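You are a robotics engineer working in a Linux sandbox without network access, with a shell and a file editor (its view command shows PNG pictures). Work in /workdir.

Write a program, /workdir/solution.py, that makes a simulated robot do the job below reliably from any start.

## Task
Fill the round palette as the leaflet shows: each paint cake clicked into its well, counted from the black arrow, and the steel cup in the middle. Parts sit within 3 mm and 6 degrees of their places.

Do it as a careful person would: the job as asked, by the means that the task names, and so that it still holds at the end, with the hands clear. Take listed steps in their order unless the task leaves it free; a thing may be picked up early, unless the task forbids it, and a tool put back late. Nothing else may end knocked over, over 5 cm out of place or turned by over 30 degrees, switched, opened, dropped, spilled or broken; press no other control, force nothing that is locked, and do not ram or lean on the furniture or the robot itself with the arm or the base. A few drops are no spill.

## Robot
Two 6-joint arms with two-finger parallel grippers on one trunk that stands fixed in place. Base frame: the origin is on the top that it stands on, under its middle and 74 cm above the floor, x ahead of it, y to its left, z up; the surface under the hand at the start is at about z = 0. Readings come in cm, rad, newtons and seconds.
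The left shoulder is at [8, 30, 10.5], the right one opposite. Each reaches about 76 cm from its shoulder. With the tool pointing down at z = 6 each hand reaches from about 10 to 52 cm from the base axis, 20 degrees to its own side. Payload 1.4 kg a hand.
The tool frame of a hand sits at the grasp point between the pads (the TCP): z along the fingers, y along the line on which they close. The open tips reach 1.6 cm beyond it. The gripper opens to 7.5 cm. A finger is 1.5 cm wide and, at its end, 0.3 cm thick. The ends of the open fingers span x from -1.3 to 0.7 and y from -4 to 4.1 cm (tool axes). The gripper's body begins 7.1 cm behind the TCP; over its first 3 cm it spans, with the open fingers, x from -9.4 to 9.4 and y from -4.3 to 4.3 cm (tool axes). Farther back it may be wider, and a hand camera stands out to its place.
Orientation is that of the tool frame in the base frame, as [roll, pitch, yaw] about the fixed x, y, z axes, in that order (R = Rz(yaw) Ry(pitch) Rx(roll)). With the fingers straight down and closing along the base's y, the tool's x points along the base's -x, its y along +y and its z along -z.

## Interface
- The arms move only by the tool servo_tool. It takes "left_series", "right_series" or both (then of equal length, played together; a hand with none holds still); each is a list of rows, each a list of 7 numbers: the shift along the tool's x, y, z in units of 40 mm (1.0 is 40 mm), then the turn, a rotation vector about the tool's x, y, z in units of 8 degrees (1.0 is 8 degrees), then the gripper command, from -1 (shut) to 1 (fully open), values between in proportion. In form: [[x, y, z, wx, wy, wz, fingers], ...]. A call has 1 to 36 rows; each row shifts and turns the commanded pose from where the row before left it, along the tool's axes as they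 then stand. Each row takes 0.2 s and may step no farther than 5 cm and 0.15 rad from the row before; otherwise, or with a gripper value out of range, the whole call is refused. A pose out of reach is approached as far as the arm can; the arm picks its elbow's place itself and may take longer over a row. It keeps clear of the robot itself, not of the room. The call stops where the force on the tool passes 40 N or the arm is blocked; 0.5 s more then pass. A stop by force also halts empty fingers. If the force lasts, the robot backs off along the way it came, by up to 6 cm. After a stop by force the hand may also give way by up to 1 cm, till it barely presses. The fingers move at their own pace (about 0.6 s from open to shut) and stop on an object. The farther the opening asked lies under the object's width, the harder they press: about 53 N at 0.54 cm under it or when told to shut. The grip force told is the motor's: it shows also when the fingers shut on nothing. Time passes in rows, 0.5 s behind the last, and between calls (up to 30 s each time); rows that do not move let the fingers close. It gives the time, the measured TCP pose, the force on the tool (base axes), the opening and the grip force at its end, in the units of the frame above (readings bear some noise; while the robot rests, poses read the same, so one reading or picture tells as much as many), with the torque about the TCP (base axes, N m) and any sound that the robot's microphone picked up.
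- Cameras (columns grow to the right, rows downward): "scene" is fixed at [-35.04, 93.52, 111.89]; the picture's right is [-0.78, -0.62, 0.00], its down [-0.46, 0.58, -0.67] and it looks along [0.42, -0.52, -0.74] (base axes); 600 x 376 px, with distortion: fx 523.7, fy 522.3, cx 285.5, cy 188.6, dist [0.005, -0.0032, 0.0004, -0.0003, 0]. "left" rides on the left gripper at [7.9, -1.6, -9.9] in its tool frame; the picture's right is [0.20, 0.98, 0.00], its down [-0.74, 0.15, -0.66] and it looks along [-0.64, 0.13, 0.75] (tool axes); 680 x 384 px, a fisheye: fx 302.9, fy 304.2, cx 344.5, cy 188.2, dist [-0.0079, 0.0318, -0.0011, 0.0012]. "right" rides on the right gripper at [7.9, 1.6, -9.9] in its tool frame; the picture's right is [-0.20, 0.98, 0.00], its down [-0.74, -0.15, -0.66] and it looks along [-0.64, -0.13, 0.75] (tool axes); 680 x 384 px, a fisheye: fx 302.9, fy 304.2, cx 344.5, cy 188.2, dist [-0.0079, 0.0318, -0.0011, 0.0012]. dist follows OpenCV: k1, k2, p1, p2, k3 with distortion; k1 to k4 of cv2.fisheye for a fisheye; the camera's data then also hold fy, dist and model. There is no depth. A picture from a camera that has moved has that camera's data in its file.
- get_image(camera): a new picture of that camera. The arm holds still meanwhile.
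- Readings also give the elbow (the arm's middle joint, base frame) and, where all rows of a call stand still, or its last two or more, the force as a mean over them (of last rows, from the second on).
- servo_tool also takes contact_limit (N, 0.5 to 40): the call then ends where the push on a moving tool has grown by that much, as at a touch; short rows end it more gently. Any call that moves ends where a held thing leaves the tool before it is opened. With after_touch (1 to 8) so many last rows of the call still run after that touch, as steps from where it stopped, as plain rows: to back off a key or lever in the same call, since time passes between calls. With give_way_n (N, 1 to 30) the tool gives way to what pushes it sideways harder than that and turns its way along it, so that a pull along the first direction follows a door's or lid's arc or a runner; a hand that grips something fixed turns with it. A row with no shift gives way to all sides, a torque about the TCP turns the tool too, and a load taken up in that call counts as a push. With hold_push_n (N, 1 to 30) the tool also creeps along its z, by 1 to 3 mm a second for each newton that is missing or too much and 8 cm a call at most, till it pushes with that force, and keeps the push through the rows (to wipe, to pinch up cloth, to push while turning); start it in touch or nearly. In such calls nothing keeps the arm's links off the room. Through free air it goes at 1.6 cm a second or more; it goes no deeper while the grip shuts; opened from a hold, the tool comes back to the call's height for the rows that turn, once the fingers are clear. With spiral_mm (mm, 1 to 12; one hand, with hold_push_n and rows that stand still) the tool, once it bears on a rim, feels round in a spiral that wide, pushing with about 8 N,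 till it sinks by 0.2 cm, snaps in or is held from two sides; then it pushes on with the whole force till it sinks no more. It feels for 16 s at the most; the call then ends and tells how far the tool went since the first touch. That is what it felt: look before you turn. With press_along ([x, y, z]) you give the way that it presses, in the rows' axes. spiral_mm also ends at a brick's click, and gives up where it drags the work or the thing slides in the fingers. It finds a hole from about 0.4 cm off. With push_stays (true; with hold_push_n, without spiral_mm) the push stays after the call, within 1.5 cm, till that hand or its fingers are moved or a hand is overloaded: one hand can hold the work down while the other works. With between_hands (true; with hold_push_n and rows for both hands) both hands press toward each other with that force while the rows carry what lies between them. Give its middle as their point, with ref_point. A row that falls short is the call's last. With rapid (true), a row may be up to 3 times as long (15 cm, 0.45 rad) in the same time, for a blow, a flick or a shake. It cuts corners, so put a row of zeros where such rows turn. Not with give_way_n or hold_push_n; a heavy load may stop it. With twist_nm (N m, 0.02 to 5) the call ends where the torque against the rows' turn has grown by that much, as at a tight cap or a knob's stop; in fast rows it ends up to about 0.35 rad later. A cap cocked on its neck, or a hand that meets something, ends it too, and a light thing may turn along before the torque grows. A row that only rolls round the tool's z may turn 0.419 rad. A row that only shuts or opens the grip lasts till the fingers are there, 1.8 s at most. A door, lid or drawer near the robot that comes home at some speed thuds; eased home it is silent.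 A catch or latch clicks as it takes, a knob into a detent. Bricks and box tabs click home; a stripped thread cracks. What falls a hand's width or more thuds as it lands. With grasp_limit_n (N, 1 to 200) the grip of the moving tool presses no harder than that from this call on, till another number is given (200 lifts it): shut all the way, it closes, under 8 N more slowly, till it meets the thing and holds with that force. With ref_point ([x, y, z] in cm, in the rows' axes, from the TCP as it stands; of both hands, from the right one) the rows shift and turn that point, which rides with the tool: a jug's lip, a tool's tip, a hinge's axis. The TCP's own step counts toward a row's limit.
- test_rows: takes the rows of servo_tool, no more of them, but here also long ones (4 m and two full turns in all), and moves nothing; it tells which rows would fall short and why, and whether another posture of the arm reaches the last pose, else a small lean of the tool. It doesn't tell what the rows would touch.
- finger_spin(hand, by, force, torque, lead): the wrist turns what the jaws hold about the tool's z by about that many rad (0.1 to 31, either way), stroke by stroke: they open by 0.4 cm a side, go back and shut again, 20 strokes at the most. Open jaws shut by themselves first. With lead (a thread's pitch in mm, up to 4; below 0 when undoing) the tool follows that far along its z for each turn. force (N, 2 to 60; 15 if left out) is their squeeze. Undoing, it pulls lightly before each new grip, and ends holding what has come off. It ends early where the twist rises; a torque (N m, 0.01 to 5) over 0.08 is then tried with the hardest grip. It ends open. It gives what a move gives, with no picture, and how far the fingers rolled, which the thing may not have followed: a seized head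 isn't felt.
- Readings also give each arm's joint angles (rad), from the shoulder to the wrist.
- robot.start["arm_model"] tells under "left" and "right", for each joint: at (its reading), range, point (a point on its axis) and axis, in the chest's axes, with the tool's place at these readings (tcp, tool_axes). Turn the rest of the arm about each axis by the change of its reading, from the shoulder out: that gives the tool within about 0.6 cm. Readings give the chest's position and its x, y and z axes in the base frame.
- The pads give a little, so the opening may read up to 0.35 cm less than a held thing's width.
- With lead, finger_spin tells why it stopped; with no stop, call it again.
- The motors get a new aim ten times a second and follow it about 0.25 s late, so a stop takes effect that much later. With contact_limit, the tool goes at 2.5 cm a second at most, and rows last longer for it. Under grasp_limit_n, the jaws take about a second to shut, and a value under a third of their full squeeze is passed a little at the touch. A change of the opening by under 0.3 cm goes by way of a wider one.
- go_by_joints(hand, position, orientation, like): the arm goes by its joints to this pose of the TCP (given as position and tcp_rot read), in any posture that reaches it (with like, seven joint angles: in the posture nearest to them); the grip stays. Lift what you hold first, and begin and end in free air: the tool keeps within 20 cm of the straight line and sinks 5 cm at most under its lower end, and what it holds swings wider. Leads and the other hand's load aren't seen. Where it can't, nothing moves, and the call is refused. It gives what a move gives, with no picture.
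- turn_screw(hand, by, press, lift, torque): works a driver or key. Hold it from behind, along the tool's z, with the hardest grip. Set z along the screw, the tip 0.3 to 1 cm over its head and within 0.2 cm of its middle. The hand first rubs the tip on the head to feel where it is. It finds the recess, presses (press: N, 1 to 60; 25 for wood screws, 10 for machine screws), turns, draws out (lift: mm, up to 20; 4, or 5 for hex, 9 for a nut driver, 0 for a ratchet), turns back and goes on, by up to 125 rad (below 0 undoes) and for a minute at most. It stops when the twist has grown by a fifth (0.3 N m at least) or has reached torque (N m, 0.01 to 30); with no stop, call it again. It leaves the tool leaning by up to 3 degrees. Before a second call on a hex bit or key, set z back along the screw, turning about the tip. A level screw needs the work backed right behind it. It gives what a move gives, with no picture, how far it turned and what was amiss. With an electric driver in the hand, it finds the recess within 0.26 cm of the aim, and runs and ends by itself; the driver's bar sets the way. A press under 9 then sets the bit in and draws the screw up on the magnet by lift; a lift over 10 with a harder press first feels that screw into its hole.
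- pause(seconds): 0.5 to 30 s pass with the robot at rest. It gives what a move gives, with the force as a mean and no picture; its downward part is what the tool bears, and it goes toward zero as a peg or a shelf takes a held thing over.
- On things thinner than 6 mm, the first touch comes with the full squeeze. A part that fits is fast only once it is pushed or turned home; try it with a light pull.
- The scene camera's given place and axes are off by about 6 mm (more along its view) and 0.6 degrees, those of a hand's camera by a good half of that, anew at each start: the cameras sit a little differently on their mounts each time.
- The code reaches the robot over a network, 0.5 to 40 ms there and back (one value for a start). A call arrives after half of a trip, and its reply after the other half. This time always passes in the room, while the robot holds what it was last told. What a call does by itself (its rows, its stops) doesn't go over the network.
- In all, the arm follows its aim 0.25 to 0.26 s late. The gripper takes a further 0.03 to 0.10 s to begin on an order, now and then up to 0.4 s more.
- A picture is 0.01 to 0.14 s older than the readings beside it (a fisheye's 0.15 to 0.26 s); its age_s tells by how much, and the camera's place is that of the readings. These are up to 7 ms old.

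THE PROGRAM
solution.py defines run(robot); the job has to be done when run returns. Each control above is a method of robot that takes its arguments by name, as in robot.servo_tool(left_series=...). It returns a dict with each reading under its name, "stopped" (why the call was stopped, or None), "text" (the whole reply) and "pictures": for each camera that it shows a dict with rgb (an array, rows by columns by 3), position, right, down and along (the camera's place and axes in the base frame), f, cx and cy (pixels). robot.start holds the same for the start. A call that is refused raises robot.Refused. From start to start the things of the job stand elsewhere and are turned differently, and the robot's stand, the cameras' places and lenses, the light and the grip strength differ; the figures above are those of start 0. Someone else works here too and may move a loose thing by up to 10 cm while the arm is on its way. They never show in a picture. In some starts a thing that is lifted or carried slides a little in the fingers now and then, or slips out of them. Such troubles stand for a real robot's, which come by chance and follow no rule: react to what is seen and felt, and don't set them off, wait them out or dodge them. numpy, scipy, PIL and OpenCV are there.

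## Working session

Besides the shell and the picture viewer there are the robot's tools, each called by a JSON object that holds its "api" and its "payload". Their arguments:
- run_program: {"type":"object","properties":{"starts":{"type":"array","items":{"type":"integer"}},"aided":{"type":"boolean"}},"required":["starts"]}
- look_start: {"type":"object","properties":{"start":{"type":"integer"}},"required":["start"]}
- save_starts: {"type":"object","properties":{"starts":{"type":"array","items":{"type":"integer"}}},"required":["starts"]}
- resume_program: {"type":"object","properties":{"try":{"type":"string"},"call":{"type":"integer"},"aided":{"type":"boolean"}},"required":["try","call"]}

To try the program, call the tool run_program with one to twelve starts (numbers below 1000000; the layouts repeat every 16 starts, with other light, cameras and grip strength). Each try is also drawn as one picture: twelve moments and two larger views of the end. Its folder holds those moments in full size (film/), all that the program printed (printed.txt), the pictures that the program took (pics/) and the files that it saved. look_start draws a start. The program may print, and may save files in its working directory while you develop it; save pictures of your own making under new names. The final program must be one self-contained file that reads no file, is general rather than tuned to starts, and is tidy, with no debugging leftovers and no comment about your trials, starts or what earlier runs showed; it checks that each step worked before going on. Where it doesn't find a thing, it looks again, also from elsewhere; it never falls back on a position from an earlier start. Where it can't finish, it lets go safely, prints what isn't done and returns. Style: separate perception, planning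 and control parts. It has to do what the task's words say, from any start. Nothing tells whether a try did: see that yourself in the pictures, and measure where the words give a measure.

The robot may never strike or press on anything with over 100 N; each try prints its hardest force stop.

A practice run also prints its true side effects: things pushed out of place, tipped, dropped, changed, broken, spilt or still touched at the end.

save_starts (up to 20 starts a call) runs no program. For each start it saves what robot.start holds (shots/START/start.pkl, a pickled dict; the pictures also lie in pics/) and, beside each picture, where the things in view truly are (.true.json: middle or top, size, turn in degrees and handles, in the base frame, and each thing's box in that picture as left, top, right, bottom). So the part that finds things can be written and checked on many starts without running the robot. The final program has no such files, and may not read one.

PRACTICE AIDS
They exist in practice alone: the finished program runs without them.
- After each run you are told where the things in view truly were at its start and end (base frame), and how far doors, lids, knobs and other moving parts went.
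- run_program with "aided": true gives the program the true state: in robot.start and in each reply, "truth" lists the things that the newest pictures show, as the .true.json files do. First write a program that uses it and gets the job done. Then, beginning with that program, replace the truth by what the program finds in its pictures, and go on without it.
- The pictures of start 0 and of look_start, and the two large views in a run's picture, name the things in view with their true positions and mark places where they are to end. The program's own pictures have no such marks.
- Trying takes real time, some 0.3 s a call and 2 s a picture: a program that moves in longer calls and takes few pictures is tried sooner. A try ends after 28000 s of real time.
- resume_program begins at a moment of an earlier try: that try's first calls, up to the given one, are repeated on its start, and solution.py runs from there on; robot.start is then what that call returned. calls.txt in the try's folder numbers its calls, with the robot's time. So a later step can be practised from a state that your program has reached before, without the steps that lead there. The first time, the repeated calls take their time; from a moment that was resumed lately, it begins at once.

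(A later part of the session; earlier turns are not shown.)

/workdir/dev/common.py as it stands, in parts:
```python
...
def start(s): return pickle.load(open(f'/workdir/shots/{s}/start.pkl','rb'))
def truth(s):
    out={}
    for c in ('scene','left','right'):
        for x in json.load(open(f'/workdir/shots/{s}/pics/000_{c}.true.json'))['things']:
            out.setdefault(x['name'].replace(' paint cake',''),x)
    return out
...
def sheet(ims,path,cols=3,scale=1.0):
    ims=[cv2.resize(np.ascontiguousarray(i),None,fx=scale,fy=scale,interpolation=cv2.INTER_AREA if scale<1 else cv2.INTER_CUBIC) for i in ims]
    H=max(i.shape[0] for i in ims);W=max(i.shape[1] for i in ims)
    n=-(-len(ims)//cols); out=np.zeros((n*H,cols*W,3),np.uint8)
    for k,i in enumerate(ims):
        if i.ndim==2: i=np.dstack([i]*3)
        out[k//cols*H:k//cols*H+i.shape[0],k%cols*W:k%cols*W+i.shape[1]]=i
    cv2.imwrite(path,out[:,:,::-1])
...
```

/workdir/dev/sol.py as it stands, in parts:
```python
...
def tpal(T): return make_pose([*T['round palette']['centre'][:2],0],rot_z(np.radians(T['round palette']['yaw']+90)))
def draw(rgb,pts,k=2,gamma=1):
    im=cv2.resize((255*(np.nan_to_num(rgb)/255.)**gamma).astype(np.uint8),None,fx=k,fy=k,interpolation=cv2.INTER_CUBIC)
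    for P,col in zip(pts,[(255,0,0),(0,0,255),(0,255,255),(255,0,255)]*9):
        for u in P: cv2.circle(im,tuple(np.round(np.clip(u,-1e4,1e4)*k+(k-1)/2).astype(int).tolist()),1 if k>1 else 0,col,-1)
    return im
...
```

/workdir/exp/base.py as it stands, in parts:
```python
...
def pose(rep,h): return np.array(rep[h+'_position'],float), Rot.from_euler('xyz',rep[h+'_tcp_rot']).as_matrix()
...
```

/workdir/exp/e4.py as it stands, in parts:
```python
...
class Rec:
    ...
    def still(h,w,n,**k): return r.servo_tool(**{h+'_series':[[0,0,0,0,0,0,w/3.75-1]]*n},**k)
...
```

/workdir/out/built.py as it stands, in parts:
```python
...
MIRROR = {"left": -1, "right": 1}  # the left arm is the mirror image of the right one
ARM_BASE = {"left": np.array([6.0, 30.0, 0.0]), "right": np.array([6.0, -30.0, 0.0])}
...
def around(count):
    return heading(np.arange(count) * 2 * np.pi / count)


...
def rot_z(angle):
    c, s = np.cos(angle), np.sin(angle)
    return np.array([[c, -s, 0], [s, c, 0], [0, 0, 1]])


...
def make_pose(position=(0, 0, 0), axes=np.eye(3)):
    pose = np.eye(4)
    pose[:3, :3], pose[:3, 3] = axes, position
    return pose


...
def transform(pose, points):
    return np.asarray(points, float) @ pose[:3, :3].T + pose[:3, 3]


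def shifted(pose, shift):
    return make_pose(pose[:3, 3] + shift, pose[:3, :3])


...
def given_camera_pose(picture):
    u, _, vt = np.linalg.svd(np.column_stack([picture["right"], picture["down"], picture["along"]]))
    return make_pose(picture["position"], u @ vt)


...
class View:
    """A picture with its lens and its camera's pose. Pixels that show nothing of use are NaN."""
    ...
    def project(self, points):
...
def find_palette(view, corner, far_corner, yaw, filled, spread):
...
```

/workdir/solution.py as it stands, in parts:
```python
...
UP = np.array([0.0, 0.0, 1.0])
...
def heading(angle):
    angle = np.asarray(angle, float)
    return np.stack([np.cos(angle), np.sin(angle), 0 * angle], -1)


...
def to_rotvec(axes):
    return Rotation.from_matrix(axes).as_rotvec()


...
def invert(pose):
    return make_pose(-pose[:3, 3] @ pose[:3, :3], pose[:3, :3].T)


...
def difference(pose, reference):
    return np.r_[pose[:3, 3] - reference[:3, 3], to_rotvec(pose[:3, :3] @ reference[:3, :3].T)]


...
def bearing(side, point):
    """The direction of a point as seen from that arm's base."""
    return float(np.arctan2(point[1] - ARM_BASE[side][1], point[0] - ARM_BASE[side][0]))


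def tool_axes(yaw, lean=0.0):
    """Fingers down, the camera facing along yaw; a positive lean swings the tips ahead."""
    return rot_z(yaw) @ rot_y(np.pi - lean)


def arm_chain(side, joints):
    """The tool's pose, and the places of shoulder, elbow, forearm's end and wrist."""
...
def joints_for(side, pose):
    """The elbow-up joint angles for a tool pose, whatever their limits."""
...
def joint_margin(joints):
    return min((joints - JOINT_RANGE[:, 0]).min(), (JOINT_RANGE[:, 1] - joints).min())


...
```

View /workdir/out/a.png

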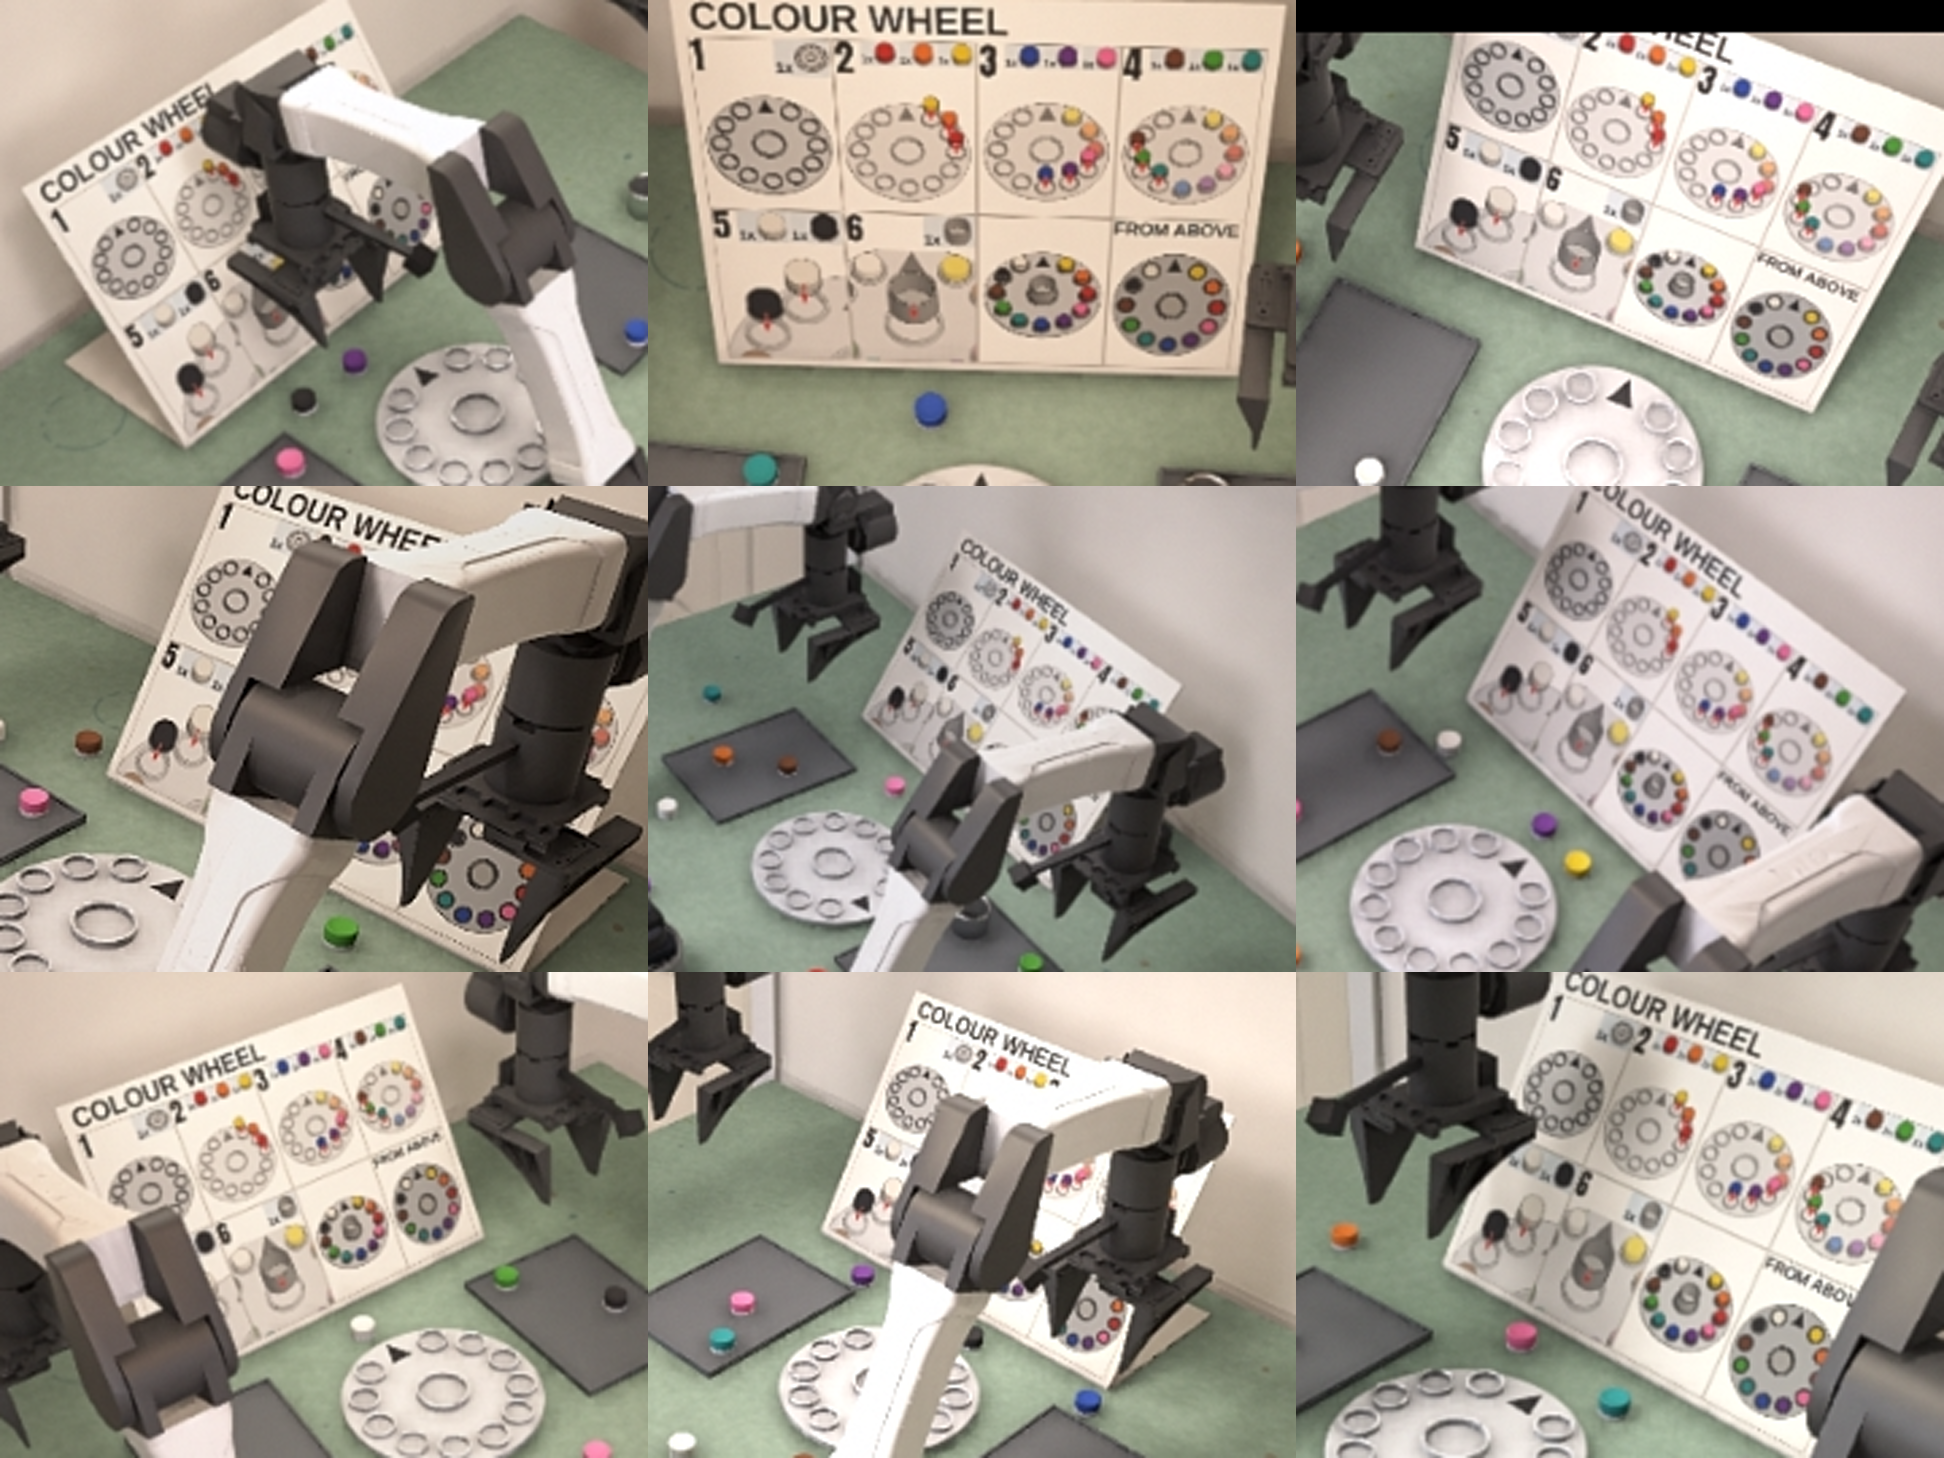

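```bash
cd /workdir && cat > dev/m3.py <<'E'
from sol import *
ims=[]
for s in (0,8,10,12):
    p=start(s)['pictures']['scene']; T=truth(s); v=View(p,given_camera_pose(p)); L=T['colour wheel leaflet']
    f,_=find_palette(v,(15,-35),(45,35),0,[],[2,2,.05,.001,.001,.1]); tp=tpal(T)
    v.pose=shifted(v.pose,tp[:3,3]-f.pose[:3,3])
    P=make_pose([*L['centre'][:2],0],rot_z(np.radians(L['yaw']+90)))@make_pose([-9.65,0,0])
    pts=[np.vstack([v.project(transform(P,np.linspace([0,y,0],[26.5*np.tan(l),y,26.5],20))) for y in (21,-21)]) for l in np.radians([20,25,30])]
    c=v.project(np.array(L['centre'])-[4,0,0]).astype(int)*4
    im=np.pad(draw(p['rgb'],pts,4),((480,480),(480,480),(0,0)))[c[1]+120:c[1]+840,c[0]:c[0]+960]
    ims.append(im)
sheet(ims,'out/a.png',2,1)
E
python dev/m3.py
```

```text
(no output)
```

View /workdir/out/a.png

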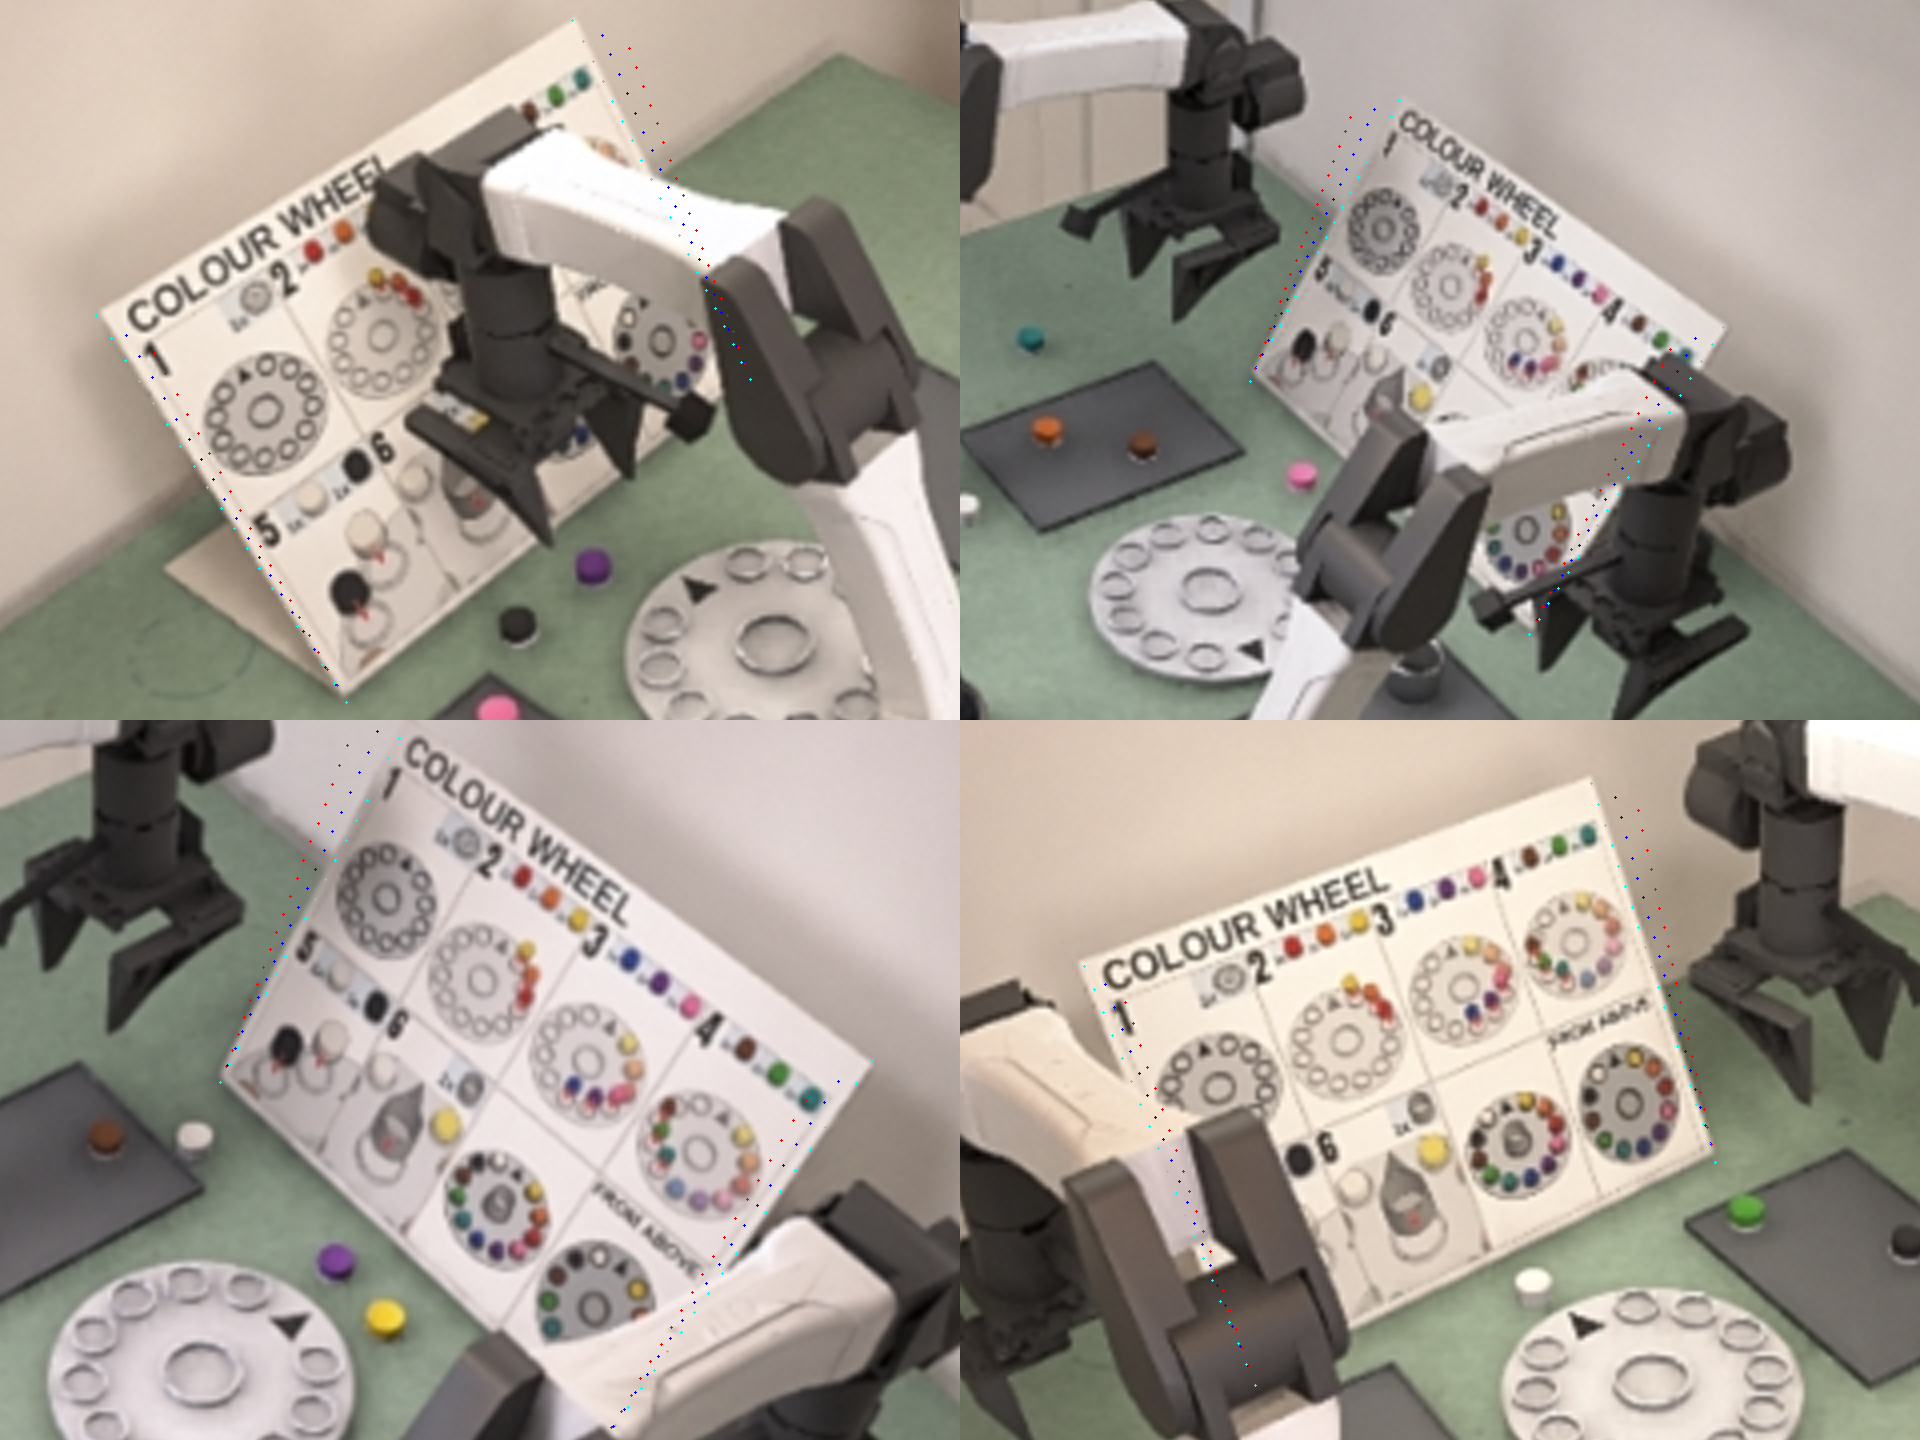

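```bash
cd /workdir && cat > dev/m3.py <<'E'
from sol import *
ims=[]
for s in (0,1,4,5,7,8,9,11,14):
    p=start(s)['pictures']['scene']; T=truth(s); v=View(p,given_camera_pose(p))
    f,_=find_palette(v,(15,-35),(45,35),0,[],[2,2,.05,.001,.001,.1]); tp=tpal(T)
    v.pose=shifted(v.pose,tp[:3,3]-f.pose[:3,3])
    pts=[v.project(np.vstack([4.5*around(20)]+[ARM_BASE[h]+4*around(20) for h in MIRROR]))]
    ims.append(draw(p['rgb'],pts,1))
sheet(ims,'out/a.png',3,1.1)
E
python dev/m3.py
```

```text
(no output)
```

View /workdir/out/a.png

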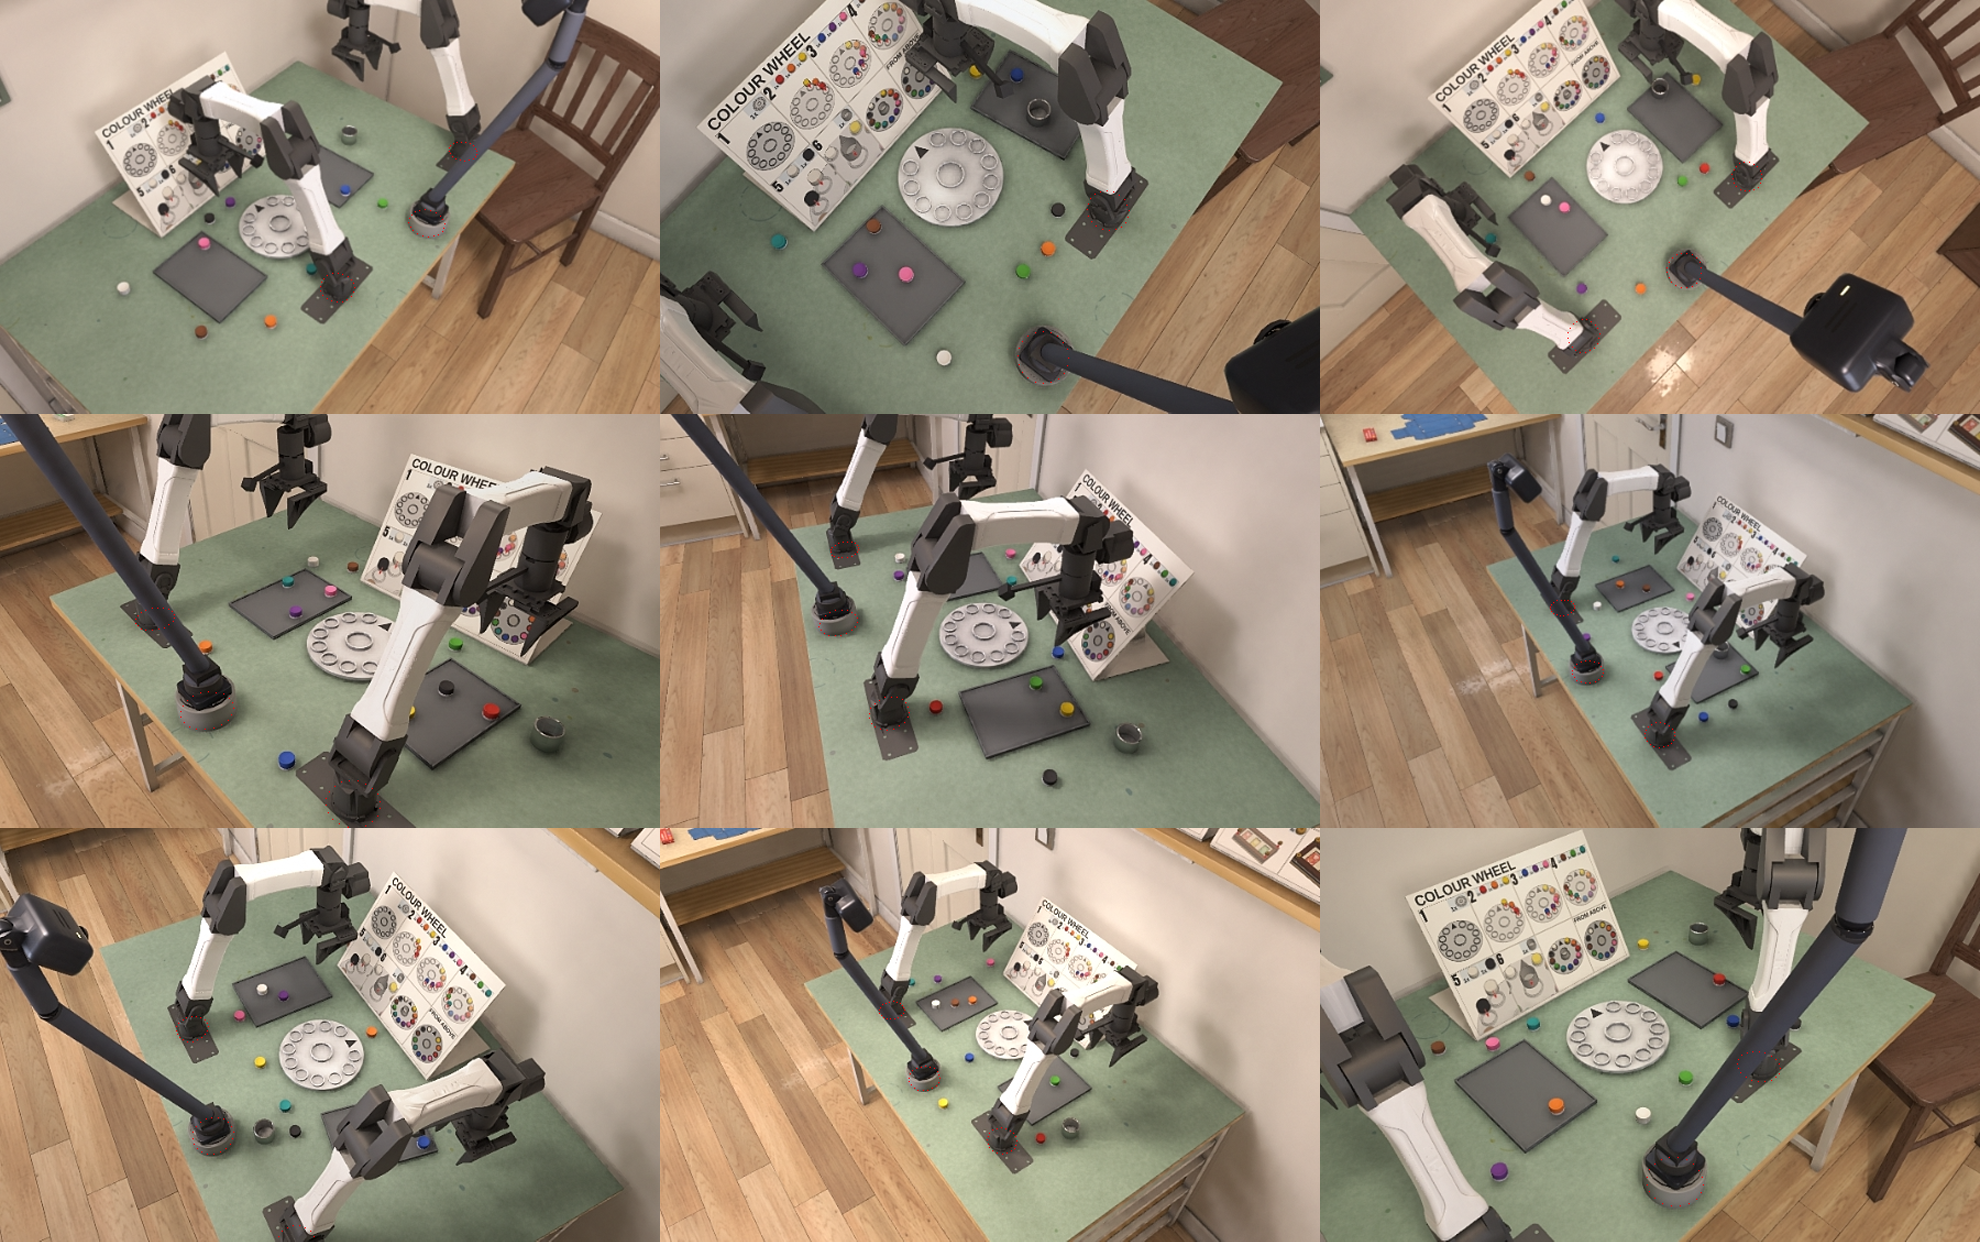

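```bash
cd /workdir && python - <<'E'
s=open('exp/e4.py').read()
head=s[:s.index("    try:\n")]
open('exp/head.py','w').write(head)
body='''    try:
        def both(goal):
            rows={}
            n=max(int(np.abs(joints_for(h,goal[h])-joints_for(h,rd(h))).sum()/.14)+1 for h in goal); n=min(max(n,8),34)
            for h in goal:
                prev=rd(h); rows[h+'_series']=[]
                for q in np.linspace(joints_for(h,prev),joints_for(h,goal[h]),n+1)[1:]:
                    c=arm_chain(h,q)[0]; s=invert(prev)@c; rows[h+'_series'].append([*map(float,s[:3,3]/4),*map(float,np.degrees(to_rotvec(s[:3,:3]))/8),1.]); prev=c
                rows[h+'_series']+=[[0]*6+[1.]]*2
            rep=r.servo_tool(**rows); P(rep['stopped'],[difference(rd(h),goal[h]) for h in goal])
        for b,rad,z,dy,lean in ((.6,22,17,0,.1),(1.3,14,12,0,-.15),(.6,15,12,0,-.15),(0,26,19,0,.2),(-.3,15,12,0,-.15),(-1.1,15,12,0,-.15)):
            both({h:make_pose(ARM_BASE[h]+rad*heading(b*m)+z*UP,tool_axes((b+dy)*m,lean)) for h,m in MIRROR.items()})
            for h in MIRROR: r.get_image(camera=h)
        r.get_image(camera='scene')
        if abs(T['round palette']['centre'][1]-24.4)<.2:
            h='right'; both({h:make_pose([24,-30,6],tool_axes(0))}); res=[]
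            def test(goals):
                prev=rd(h); rows=[]
                for c in goals:
                    s=invert(prev)@c; rows.append([*map(float,s[:3,3]/4),*map(float,np.degrees(to_rotvec(s[:3,:3]))/8),.2]); prev=c
                return robot.test_rows(right_series=rows)['text']
            still(h,4.5,3)
            for rad in (7,8,9.5,11,13,15):
                for dy in np.radians(np.arange(-120,121,20)):
                    for lean in (-.7,-.55,-.4,-.2,0,.2):
                        g=make_pose([6+rad,-30,2.4],tool_axes(dy,lean))
                        if joint_margin(joints_for(h,g))>0: res.append((g,rad,dy,lean,test([shifted(g,[17-rad,0,1]),g])))
            for x in (0,4,8,12):
                for y in (-20,-16,-12,-8,-4,0,4):
                    for lean in (0,.5):
                        g=make_pose([x,y,2.4],tool_axes(bearing(h,[x,y]),lean)); res.append((g,x,y,lean,test([make_pose([18,-15,4],g[:3,:3]),g])))
            pickle.dump(res,open('tests.pkl','wb'))
    finally: pickle.dump(r.log,open('log.pkl','wb'))
'''
open('exp/e5.py','w').write(head+body)
E
cat src/*.py exp/e5.py > solution.py; df -h /workdir | tail -1
```

```text
/dev/vda        252G  1.8G   80G   3% /
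```

{"api": "run_program", "payload": {"starts": [0,1,4,5,7,9,11,12], "aided": true}}

```text
start 0: the program ran to its end; ended at 31 s after 545 calls; force stops 0; side effects: none; picture: runs/007_start0/film.png
truly, at the start (base frame, cm): round palette middle [28.4, 24.4, 1.0], turned -95.0 degrees; steel water cup middle [34.6, -13.5, 1.8], turned -100.0 degrees; yellow paint cake middle [52.5, -6.6, 0.9], turned 93.0 degrees; orange paint cake middle [11.8, 46.9, 0.9], turned -144.0 degrees; red paint cake middle [34.8, 6.7, 1.5], turned 151.0 degrees; pink paint cake middle [38.5, 40.9, 1.5], turned -145.0 degrees; purple paint cake middle [43.5, 26.7, 0.9], turned 114.0 degrees; blue paint cake middle [22.5, 4.8, 1.5], turned -11.0 degrees; teal paint cake middle [13.6, 30.2, 0.9], turned 113.0 degrees; green paint cake middle [12.3, 2.1, 0.9], turned 110.0 degrees; brown paint cake middle [21.8, 58.2, 0.9], turned 144.0 degrees; black paint cake middle [43.8, 33.9, 0.9], turned 19.0 degrees; white paint cake middle [43.8, 61.3, 0.9], turned 179.0 degrees; colour wheel leaflet middle [58.5, 24.7, 13.3], turned -90.0 degrees; first cake board middle [31.5, 46.0, 0.5], turned -90.0 degrees; second cake board middle [31.5, 2.0, 0.5], turned -90.0 degrees
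truly, at the end (base frame, cm): round palette middle [28.4, 24.4, 1.0], turned -95.0 degrees; steel water cup middle [34.6, -13.5, 1.8], turned -100.0 degrees; yellow paint cake middle [52.5, -6.6, 0.9], turned 93.0 degrees; orange paint cake middle [11.8, 46.9, 0.9], turned -144.0 degrees; red paint cake middle [34.8, 6.7, 1.5], turned 151.0 degrees; pink paint cake middle [38.5, 40.9, 1.5], turned -145.0 degrees; purple paint cake middle [43.5, 26.7, 0.9], turned 114.0 degrees; teal paint cake middle [13.6, 30.2, 0.9], turned 113.0 degrees; green paint cake middle [12.3, 2.1, 0.9], turned 110.0 degrees; brown paint cake middle [21.8, 58.2, 0.9], turned 144.0 degrees; black paint cake middle [43.8, 33.9, 0.9], turned 19.0 degrees; white paint cake middle [43.8, 61.3, 0.9], turned 179.0 degrees; first cake board middle [31.5, 46.0, 0.5], turned -90.0 degrees; second cake board middle [31.5, 2.0, 0.5], turned -90.0 degrees

start 1: the program ran to its end; ended at 17 s after 19 calls; force stops 0; side effects: none; picture: runs/007_start1/film.png
truly, at the start (base frame, cm): round palette middle [34.2, -16.9, 1.0], turned -93.0 degrees; steel water cup middle [28.3, -37.7, 2.4], turned 18.0 degrees; yellow paint cake middle [44.4, -38.4, 0.9], turned -54.0 degrees; orange paint cake middle [10.6, -16.5, 0.9], turned -92.0 degrees; pink paint cake middle [28.4, 3.6, 1.5], turned 138.0 degrees; purple paint cake middle [35.7, 8.1, 1.5], turned 130.0 degrees; blue paint cake middle [37.0, -42.6, 1.5], turned 104.0 degrees; teal paint cake middle [51.5, 13.3, 0.9], turned 87.0 degrees; green paint cake middle [11.7, -10.1, 0.9], turned 132.0 degrees; brown paint cake middle [39.2, 0.2, 1.5], turned 88.0 degrees; black paint cake middle [13.5, -23.9, 0.9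], turned 87.0 degrees; white paint cake middle [13.7, 10.9, 0.9], turned -178.0 degrees; second cake board middle [30.4, -40.2, 0.5], turned -84.0 degrees; colour wheel leaflet middle [57.3, -13.3, 13.3], turned -90.0 degrees; first cake board middle [30.7, 4.8, 0.5], turned -95.0 degrees
truly, at the end (base frame, cm): round palette middle [34.2, -16.9, 1.0], turned -93.0 degrees; steel water cup middle [28.3, -37.7, 2.4], turned 18.0 degrees; yellow paint cake middle [44.4, -38.4, 0.9], turned -54.0 degrees; orange paint cake middle [10.6, -16.5, 0.9], turned -92.0 degrees; red paint cake middle [14.7, -41.5, 0.9], turned -148.0 degrees; pink paint cake middle [28.4, 3.6, 1.5], turned 138.0 degrees; purple paint cake middle [35.7, 8.1, 1.5], turned 130.0 degrees; blue paint cake middle [37.0, -42.6, 1.5], turned 104.0 degrees; teal paint cake middle [51.5, 13.3, 0.9], turned 87.0 degrees; green paint cake middle [11.7, -10.1, 0.9], turned 132.0 degrees; brown paint cake middle [39.2, 0.2, 1.5], turned 88.0 degrees; black paint cake middle [13.5, -23.9, 0.9], turned 87.0 degrees; white paint cake middle [13.7, 10.9, 0.9], turned -178.0 degrees; second cake board middle [30.4, -40.2, 0.5], turned -84.0 degrees; first cake board middle [30.7, 4.8, 0.5], turned -95.0 degrees

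start 4: the program ran to its end; ended at 17 s after 19 calls; force stops 0; side effects: none; picture: runs/007_start4/film.png
truly, at the start (base frame, cm): round palette middle [30.9, -8.0, 1.0], turned -90.0 degrees; steel water cup middle [39.7, -30.1, 2.4], turned 77.0 degrees; yellow paint cake middle [35.1, -39.9, 0.9], turned -98.0 degrees; orange paint cake middle [4.6, 11.7, 0.9], turned 115.0 degrees; red paint cake middle [15.3, -23.0, 0.9], turned -110.0 degrees; pink paint cake middle [33.6, 11.3, 1.5], turned 42.0 degrees; purple paint cake middle [15.1, 22.5, 0.9], turned 116.0 degrees; blue paint cake middle [45.5, -12.7, 0.9], turned 34.0 degrees; teal paint cake middle [41.0, 30.6, 0.9], turned -34.0 degrees; green paint cake middle [17.0, -16.2, 0.9], turned -33.0 degrees; brown paint cake middle [46.6, 12.2, 0.9], turned -47.0 degrees; black paint cake middle [24.3, -43.8, 0.9], turned -180.0 degrees; white paint cake middle [38.5, 13.5, 1.5], turned 113.0 degrees; second cake board middle [31.5, -28.0, 0.5], turned -90.0 degrees; first cake board middle [31.5, 16.0, 0.5], turned -90.0 degrees; colour wheel leaflet middle [60.1, -4.5, 13.3], turned -89.0 degrees
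truly, at the end (base frame, cm): round palette middle [30.9, -8.0, 1.0], turned -90.0 degrees; steel water cup middle [39.7, -30.1, 2.4], turned 77.0 degrees; yellow paint cake middle [35.1, -39.9, 0.9], turned -98.0 degrees; orange paint cake middle [4.6, 11.7, 0.9], turned 115.0 degrees; red paint cake middle [15.3, -23.0, 0.9], turned -110.0 degrees; pink paint cake middle [33.6, 11.3, 1.5], turned 42.0 degrees; purple paint cake middle [15.1, 22.5, 0.9], turned 116.0 degrees; blue paint cake middle [45.5, -12.7, 0.9], turned 34.0 degrees; teal paint cake middle [41.0, 30.6, 0.9], turned -34.0 degrees; green paint cake middle [17.0, -16.2, 0.9], turned -33.0 degrees; brown paint cake middle [46.6, 12.2, 0.9], turned -47.0 degrees; black paint cake middle [24.3, -43.8, 0.9], turned -180.0 degrees; white paint cake middle [38.5, 13.5, 1.5], turned 113.0 degrees; second cake board middle [31.5, -28.0, 0.5], turned -90.0 degrees; first cake board middle [31.5, 16.0, 0.5], turned -90.0 degrees

start 5: the program ran to its end; ended at 17 s after 19 calls; force stops 0; side effects: none; picture: runs/007_start5/film.png
truly, at the start (base frame, cm): round palette middle [31.8, -4.8, 1.0], turned -90.0 degrees; steel water cup middle [37.1, -42.1, 1.8], turned 129.0 degrees; yellow paint cake middle [24.2, -23.9, 1.5], turned 109.0 degrees; orange paint cake middle [8.5, 14.1, 0.9], turned -137.0 degrees; red paint cake middle [34.9, -33.1, 1.5], turned -48.0 degrees; pink paint cake middle [39.6, 11.9, 1.5], turned -75.0 degrees; purple paint cake middle [28.7, 10.9, 1.5], turned -105.0 degrees; blue paint cake middle [2.9, -18.1, 0.9], turned -94.0 degrees; teal paint cake middle [34.9, 21.1, 1.5], turned -126.0 degrees; green paint cake middle [45.7, -17.6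, 0.9], turned 71.0 degrees; brown paint cake middle [51.2, 16.8, 0.9], turned -107.0 degrees; black paint cake middle [33.9, -24.6, 1.5], turned -58.0 degrees; white paint cake middle [45.8, 25.0, 0.9], turned -64.0 degrees; second cake board middle [30.4, -26.6, 0.5], turned -94.0 degrees; first cake board middle [31.5, 16.0, 0.5], turned -90.0 degrees; colour wheel leaflet middle [59.8, -8.3, 13.3], turned -87.0 degrees
truly, at the end (base frame, cm): round palette middle [31.8, -4.8, 1.0], turned -90.0 degrees; steel water cup middle [37.1, -42.1, 1.8], turned 129.0 degrees; yellow paint cake middle [24.2, -23.9, 1.5], turned 109.0 degrees; orange paint cake middle [8.5, 14.1, 0.9], turned -137.0 degrees; red paint cake middle [34.9, -33.1, 1.5], turned -48.0 degrees; purple paint cake middle [28.7, 10.9, 1.5], turned -105.0 degrees; blue paint cake middle [2.9, -18.1, 0.9], turned -94.0 degrees; teal paint cake middle [34.9, 21.1, 1.5], turned -126.0 degrees; green paint cake middle [45.7, -17.6, 0.9], turned 71.0 degrees; black paint cake middle [33.9, -24.6, 1.5], turned -58.0 degrees; white paint cake middle [45.8, 25.0, 0.9], turned -64.0 degrees; second cake board middle [30.4, -26.6, 0.5], turned -94.0 degrees; first cake board middle [31.5, 16.0, 0.5], turned -90.0 degrees

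start 7: the program ran to its end; ended at 17 s after 19 calls; force stops 0; side effects: none; picture: runs/007_start7/film.png
truly, at the start (base frame, cm): round palette middle [31.5, -16.0, 1.0], turned -90.0 degrees; steel water cup middle [46.8, -51.6, 1.8], turned 147.0 degrees; yellow paint cake middle [39.3, -41.9, 1.5], turned 126.0 degrees; orange paint cake middle [34.0, 18.9, 0.9], turned 55.0 degrees; red paint cake middle [15.0, -32.3, 0.9], turned -79.0 degrees; pink paint cake middle [49.6, 10.4, 0.9], turned -14.0 degrees; purple paint cake middle [17.9, 11.0, 0.9], turned -164.0 degrees; blue paint cake middle [45.0, -27.2, 0.9], turned 8.0 degrees; teal paint cake middle [45.1, -0.7, 0.9], turned 78.0 degrees; green paint cake middle [36.3, -33.8, 1.5], turned -156.0 degrees; black paint cake middle [29.8, -53.5, 0.9], turned -125.0 degrees; white paint cake middle [20.0, 18.4, 0.9], turned -2.0 degrees; second cake board middle [31.5, -38.0, 0.5], turned -90.0 degrees; colour wheel leaflet middle [58.9, -15.9, 13.3], turned -92.0 degrees; first cake board middle [31.5, 6.0, 0.5], turned -90.0 degrees
truly, at the end (base frame, cm): round palette middle [31.5, -16.0, 1.0], turned -90.0 degrees; steel water cup middle [46.8, -51.6, 1.8], turned 147.0 degrees; yellow paint cake middle [39.3, -41.9, 1.5], turned 126.0 degrees; orange paint cake middle [34.0, 18.9, 0.9], turned 55.0 degrees; red paint cake middle [15.0, -32.3, 0.9], turned -79.0 degrees; pink paint cake middle [49.6, 10.4, 0.9], turned -14.0 degrees; blue paint cake middle [45.0, -27.2, 0.9], turned 8.0 degrees; teal paint cake middle [45.1, -0.7, 0.9], turned 78.0 degrees; green paint cake middle [36.3, -33.8, 1.5], turned -156.0 degrees; black paint cake middle [29.8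, -53.5, 0.9], turned -125.0 degrees; white paint cake middle [20.0, 18.4, 0.9], turned -2.0 degrees; second cake board middle [31.5, -38.0, 0.5], turned -90.0 degrees; first cake board middle [31.5, 6.0, 0.5], turned -90.0 degrees

start 9: the program ran to its end; ended at 17 s after 19 calls; force stops 0; side effects: none; picture: runs/007_start9/film.png
truly, at the start (base frame, cm): round palette middle [31.3, 8.0, 1.0], turned -94.0 degrees; steel water cup middle [10.2, -5.2, 1.8], turned 46.0 degrees; yellow paint cake middle [17.0, 12.4, 0.9], turned 159.0 degrees; orange paint cake middle [45.4, 8.0, 0.9], turned 93.0 degrees; red paint cake middle [46.4, -17.6, 0.9], turned 68.0 degrees; pink paint cake middle [18.1, 27.8, 0.9], turned 52.0 degrees; purple paint cake middle [30.7, 28.2, 1.5], turned 28.0 degrees; blue paint cake middle [40.0, -23.3, 1.5], turned -19.0 degrees; teal paint cake middle [17.2, -1.0, 0.9], turned 12.0 degrees; green paint cake middle [27.7, -20.6, 1.5], turned 97.0 degrees; brown paint cake middle [55.7, 36.5, 0.9], turned -66.0 degrees; black paint cake middle [16.4, -7.8, 0.9], turned 9.0 degrees; white paint cake middle [26.7, 32.8, 1.5], turned -76.0 degrees; first cake board middle [31.5, 31.0, 0.5], turned -90.0 degrees; second cake board middle [32.9, -16.2, 0.5], turned -101.0 degrees; colour wheel leaflet middle [59.0, 11.5, 13.3], turned -88.0 degrees
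truly, at the end (base frame, cm): round palette middle [31.3, 8.0, 1.0], turned -94.0 degrees; steel water cup middle [10.2, -5.2, 1.8], turned 46.0 degrees; yellow paint cake middle [17.0, 12.4, 0.9], turned 159.0 degrees; orange paint cake middle [45.4, 8.0, 0.9], turned 93.0 degrees; red paint cake middle [46.4, -17.6, 0.9], turned 68.0 degrees; pink paint cake middle [18.1, 27.8, 0.9], turned 52.0 degrees; purple paint cake middle [30.7, 28.2, 1.5], turned 28.0 degrees; blue paint cake middle [40.0, -23.3, 1.5], turned -19.0 degrees; teal paint cake middle [17.2, -1.0, 0.9], turned 12.0 degrees; green paint cake middle [27.7, -20.6, 1.5], turned 97.0 degrees; brown paint cake middle [55.7, 36.5, 0.9], turned -66.0 degrees; black paint cake middle [16.4, -7.8, 0.9], turned 9.0 degrees; white paint cake middle [26.7, 32.8, 1.5], turned -76.0 degrees; first cake board middle [31.5, 31.0, 0.5], turned -90.0 degrees; second cake board middle [32.9, -16.2, 0.5], turned -101.0 degrees

start 11: the program ran to its end; ended at 17 s after 19 calls; force stops 0; side effects: none; picture: runs/007_start11/film.png
truly, at the start (base frame, cm): round palette middle [30.4, -0.7, 1.0], turned -87.0 degrees; steel water cup middle [22.8, -38.4, 1.8], turned -161.0 degrees; yellow paint cake middle [-0.6, -11.5, 0.9], turned -20.0 degrees; orange paint cake middle [29.2, 17.6, 1.5], turned -135.0 degrees; red paint cake middle [14.6, -35.8, 0.9], turned 34.0 degrees; pink paint cake middle [45.4, 30.3, 0.9], turned -57.0 degrees; purple paint cake middle [25.7, 33.5, 0.9], turned 119.0 degrees; blue paint cake middle [14.9, -1.7, 0.9], turned 60.0 degrees; teal paint cake middle [17.3, 37.3, 0.9], turned 149.0 degrees; green paint cake middle [29.9, -23.4, 1.5],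 turned 157.0 degrees; brown paint cake middle [23.9, 19.9, 1.5], turned -173.0 degrees; black paint cake middle [41.9, -18.2, 0.9], turned -100.0 degrees; white paint cake middle [18.3, 23.0, 1.5], turned -104.0 degrees; second cake board middle [26.5, -23.0, 0.5], turned -90.0 degrees; first cake board middle [25.0, 20.7, 0.5], turned -90.0 degrees; colour wheel leaflet middle [55.4, 2.5, 13.3], turned -90.0 degrees
truly, at the end (base frame, cm): round palette middle [30.4, -0.7, 1.0], turned -87.0 degrees; steel water cup middle [22.8, -38.4, 1.8], turned -161.0 degrees; yellow paint cake middle [-0.6, -11.5, 0.9], turned -20.0 degrees; orange paint cake middle [29.2, 17.6, 1.5], turned -135.0 degrees; red paint cake middle [14.6, -35.8, 0.9], turned 34.0 degrees; pink paint cake middle [45.4, 30.3, 0.9], turned -57.0 degrees; purple paint cake middle [25.7, 33.5, 0.9], turned 119.0 degrees; blue paint cake middle [14.9, -1.7, 0.9], turned 60.0 degrees; teal paint cake middle [17.3, 37.3, 0.9], turned 149.0 degrees; green paint cake middle [29.9, -23.4, 1.5], turned 157.0 degrees; brown paint cake middle [23.9, 19.9, 1.5], turned -173.0 degrees; black paint cake middle [41.9, -18.2, 0.9], turned -100.0 degrees; white paint cake middle [18.3, 23.0, 1.5], turned -104.0 degrees; second cake board middle [26.5, -23.0, 0.5], turned -90.0 degrees; first cake board middle [25.0, 20.7, 0.5], turned -90.0 degrees

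start 12: the program ran to its end; ended at 17 s after 19 calls; force stops 0; side effects: none; picture: runs/007_start12/film.png
truly, at the start (base frame, cm): round palette middle [31.5, -6.0, 1.0], turned -90.0 degrees; steel water cup middle [32.9, -43.1, 1.8], turned 8.0 degrees; yellow paint cake middle [15.6, -24.7, 0.9], turned 29.0 degrees; orange paint cake middle [25.7, 29.2, 0.9], turned 72.0 degrees; pink paint cake middle [15.7, -12.4, 0.9], turned -38.0 degrees; purple paint cake middle [9.6, 16.2, 0.9], turned -6.0 degrees; blue paint cake middle [17.3, -4.3, 0.9], turned 143.0 degrees; teal paint cake middle [8.0, -2.1, 0.9], turned -71.0 degrees; green paint cake middle [41.7, -22.9, 1.5], turned -101.0 degrees; black paint cake middle [31.7, -30.0, 1.5], turned -63.0 degrees; white paint cake middle [45.1, -5.8, 0.9], turned 95.0 degrees; second cake board middle [33.3, -26.7, 0.5], turned -93.0 degrees; first cake board middle [34.6, 15.4, 0.5], turned -96.0 degrees; colour wheel leaflet middle [59.5, -5.7, 13.3], turned -89.0 degrees; light switch rocker middle [73.6, 30.0, 40.3], turned to 7.0 degrees (shut -7.0, open 7.0)
truly, at the end (base frame, cm): round palette middle [31.5, -6.0, 1.0], turned -90.0 degrees; steel water cup middle [32.9, -43.1, 1.8], turned 8.0 degrees; yellow paint cake middle [15.6, -24.7, 0.9], turned 29.0 degrees; orange paint cake middle [25.7, 29.2, 0.9], turned 72.0 degrees; red paint cake middle [14.8, -39.4, 0.9], turned -61.0 degrees; pink paint cake middle [15.7, -12.4, 0.9], turned -38.0 degrees; purple paint cake middle [9.6, 16.2, 0.9], turned -6.0 degrees; blue paint cake middle [17.3, -4.3, 0.9], turned 143.0 degrees; teal paint cake middle [8.0, -2.1, 0.9], turned -71.0 degrees; green paint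 cake middle [41.7, -22.9, 1.5], turned -101.0 degrees; brown paint cake middle [16.9, 26.0, 0.9], turned 85.0 degrees; black paint cake middle [31.7, -30.0, 1.5], turned -63.0 degrees; white paint cake middle [45.1, -5.8, 0.9], turned 95.0 degrees; second cake board middle [33.3, -26.7, 0.5], turned -93.0 degrees; first cake board middle [34.6, 15.4, 0.5], turned -96.0 degrees
truly, parts that move: light switch rocker turns from -7 (shut) to 7 (open) degrees: 7 at the start, 7 to 7 on the way, 7 at the end
```

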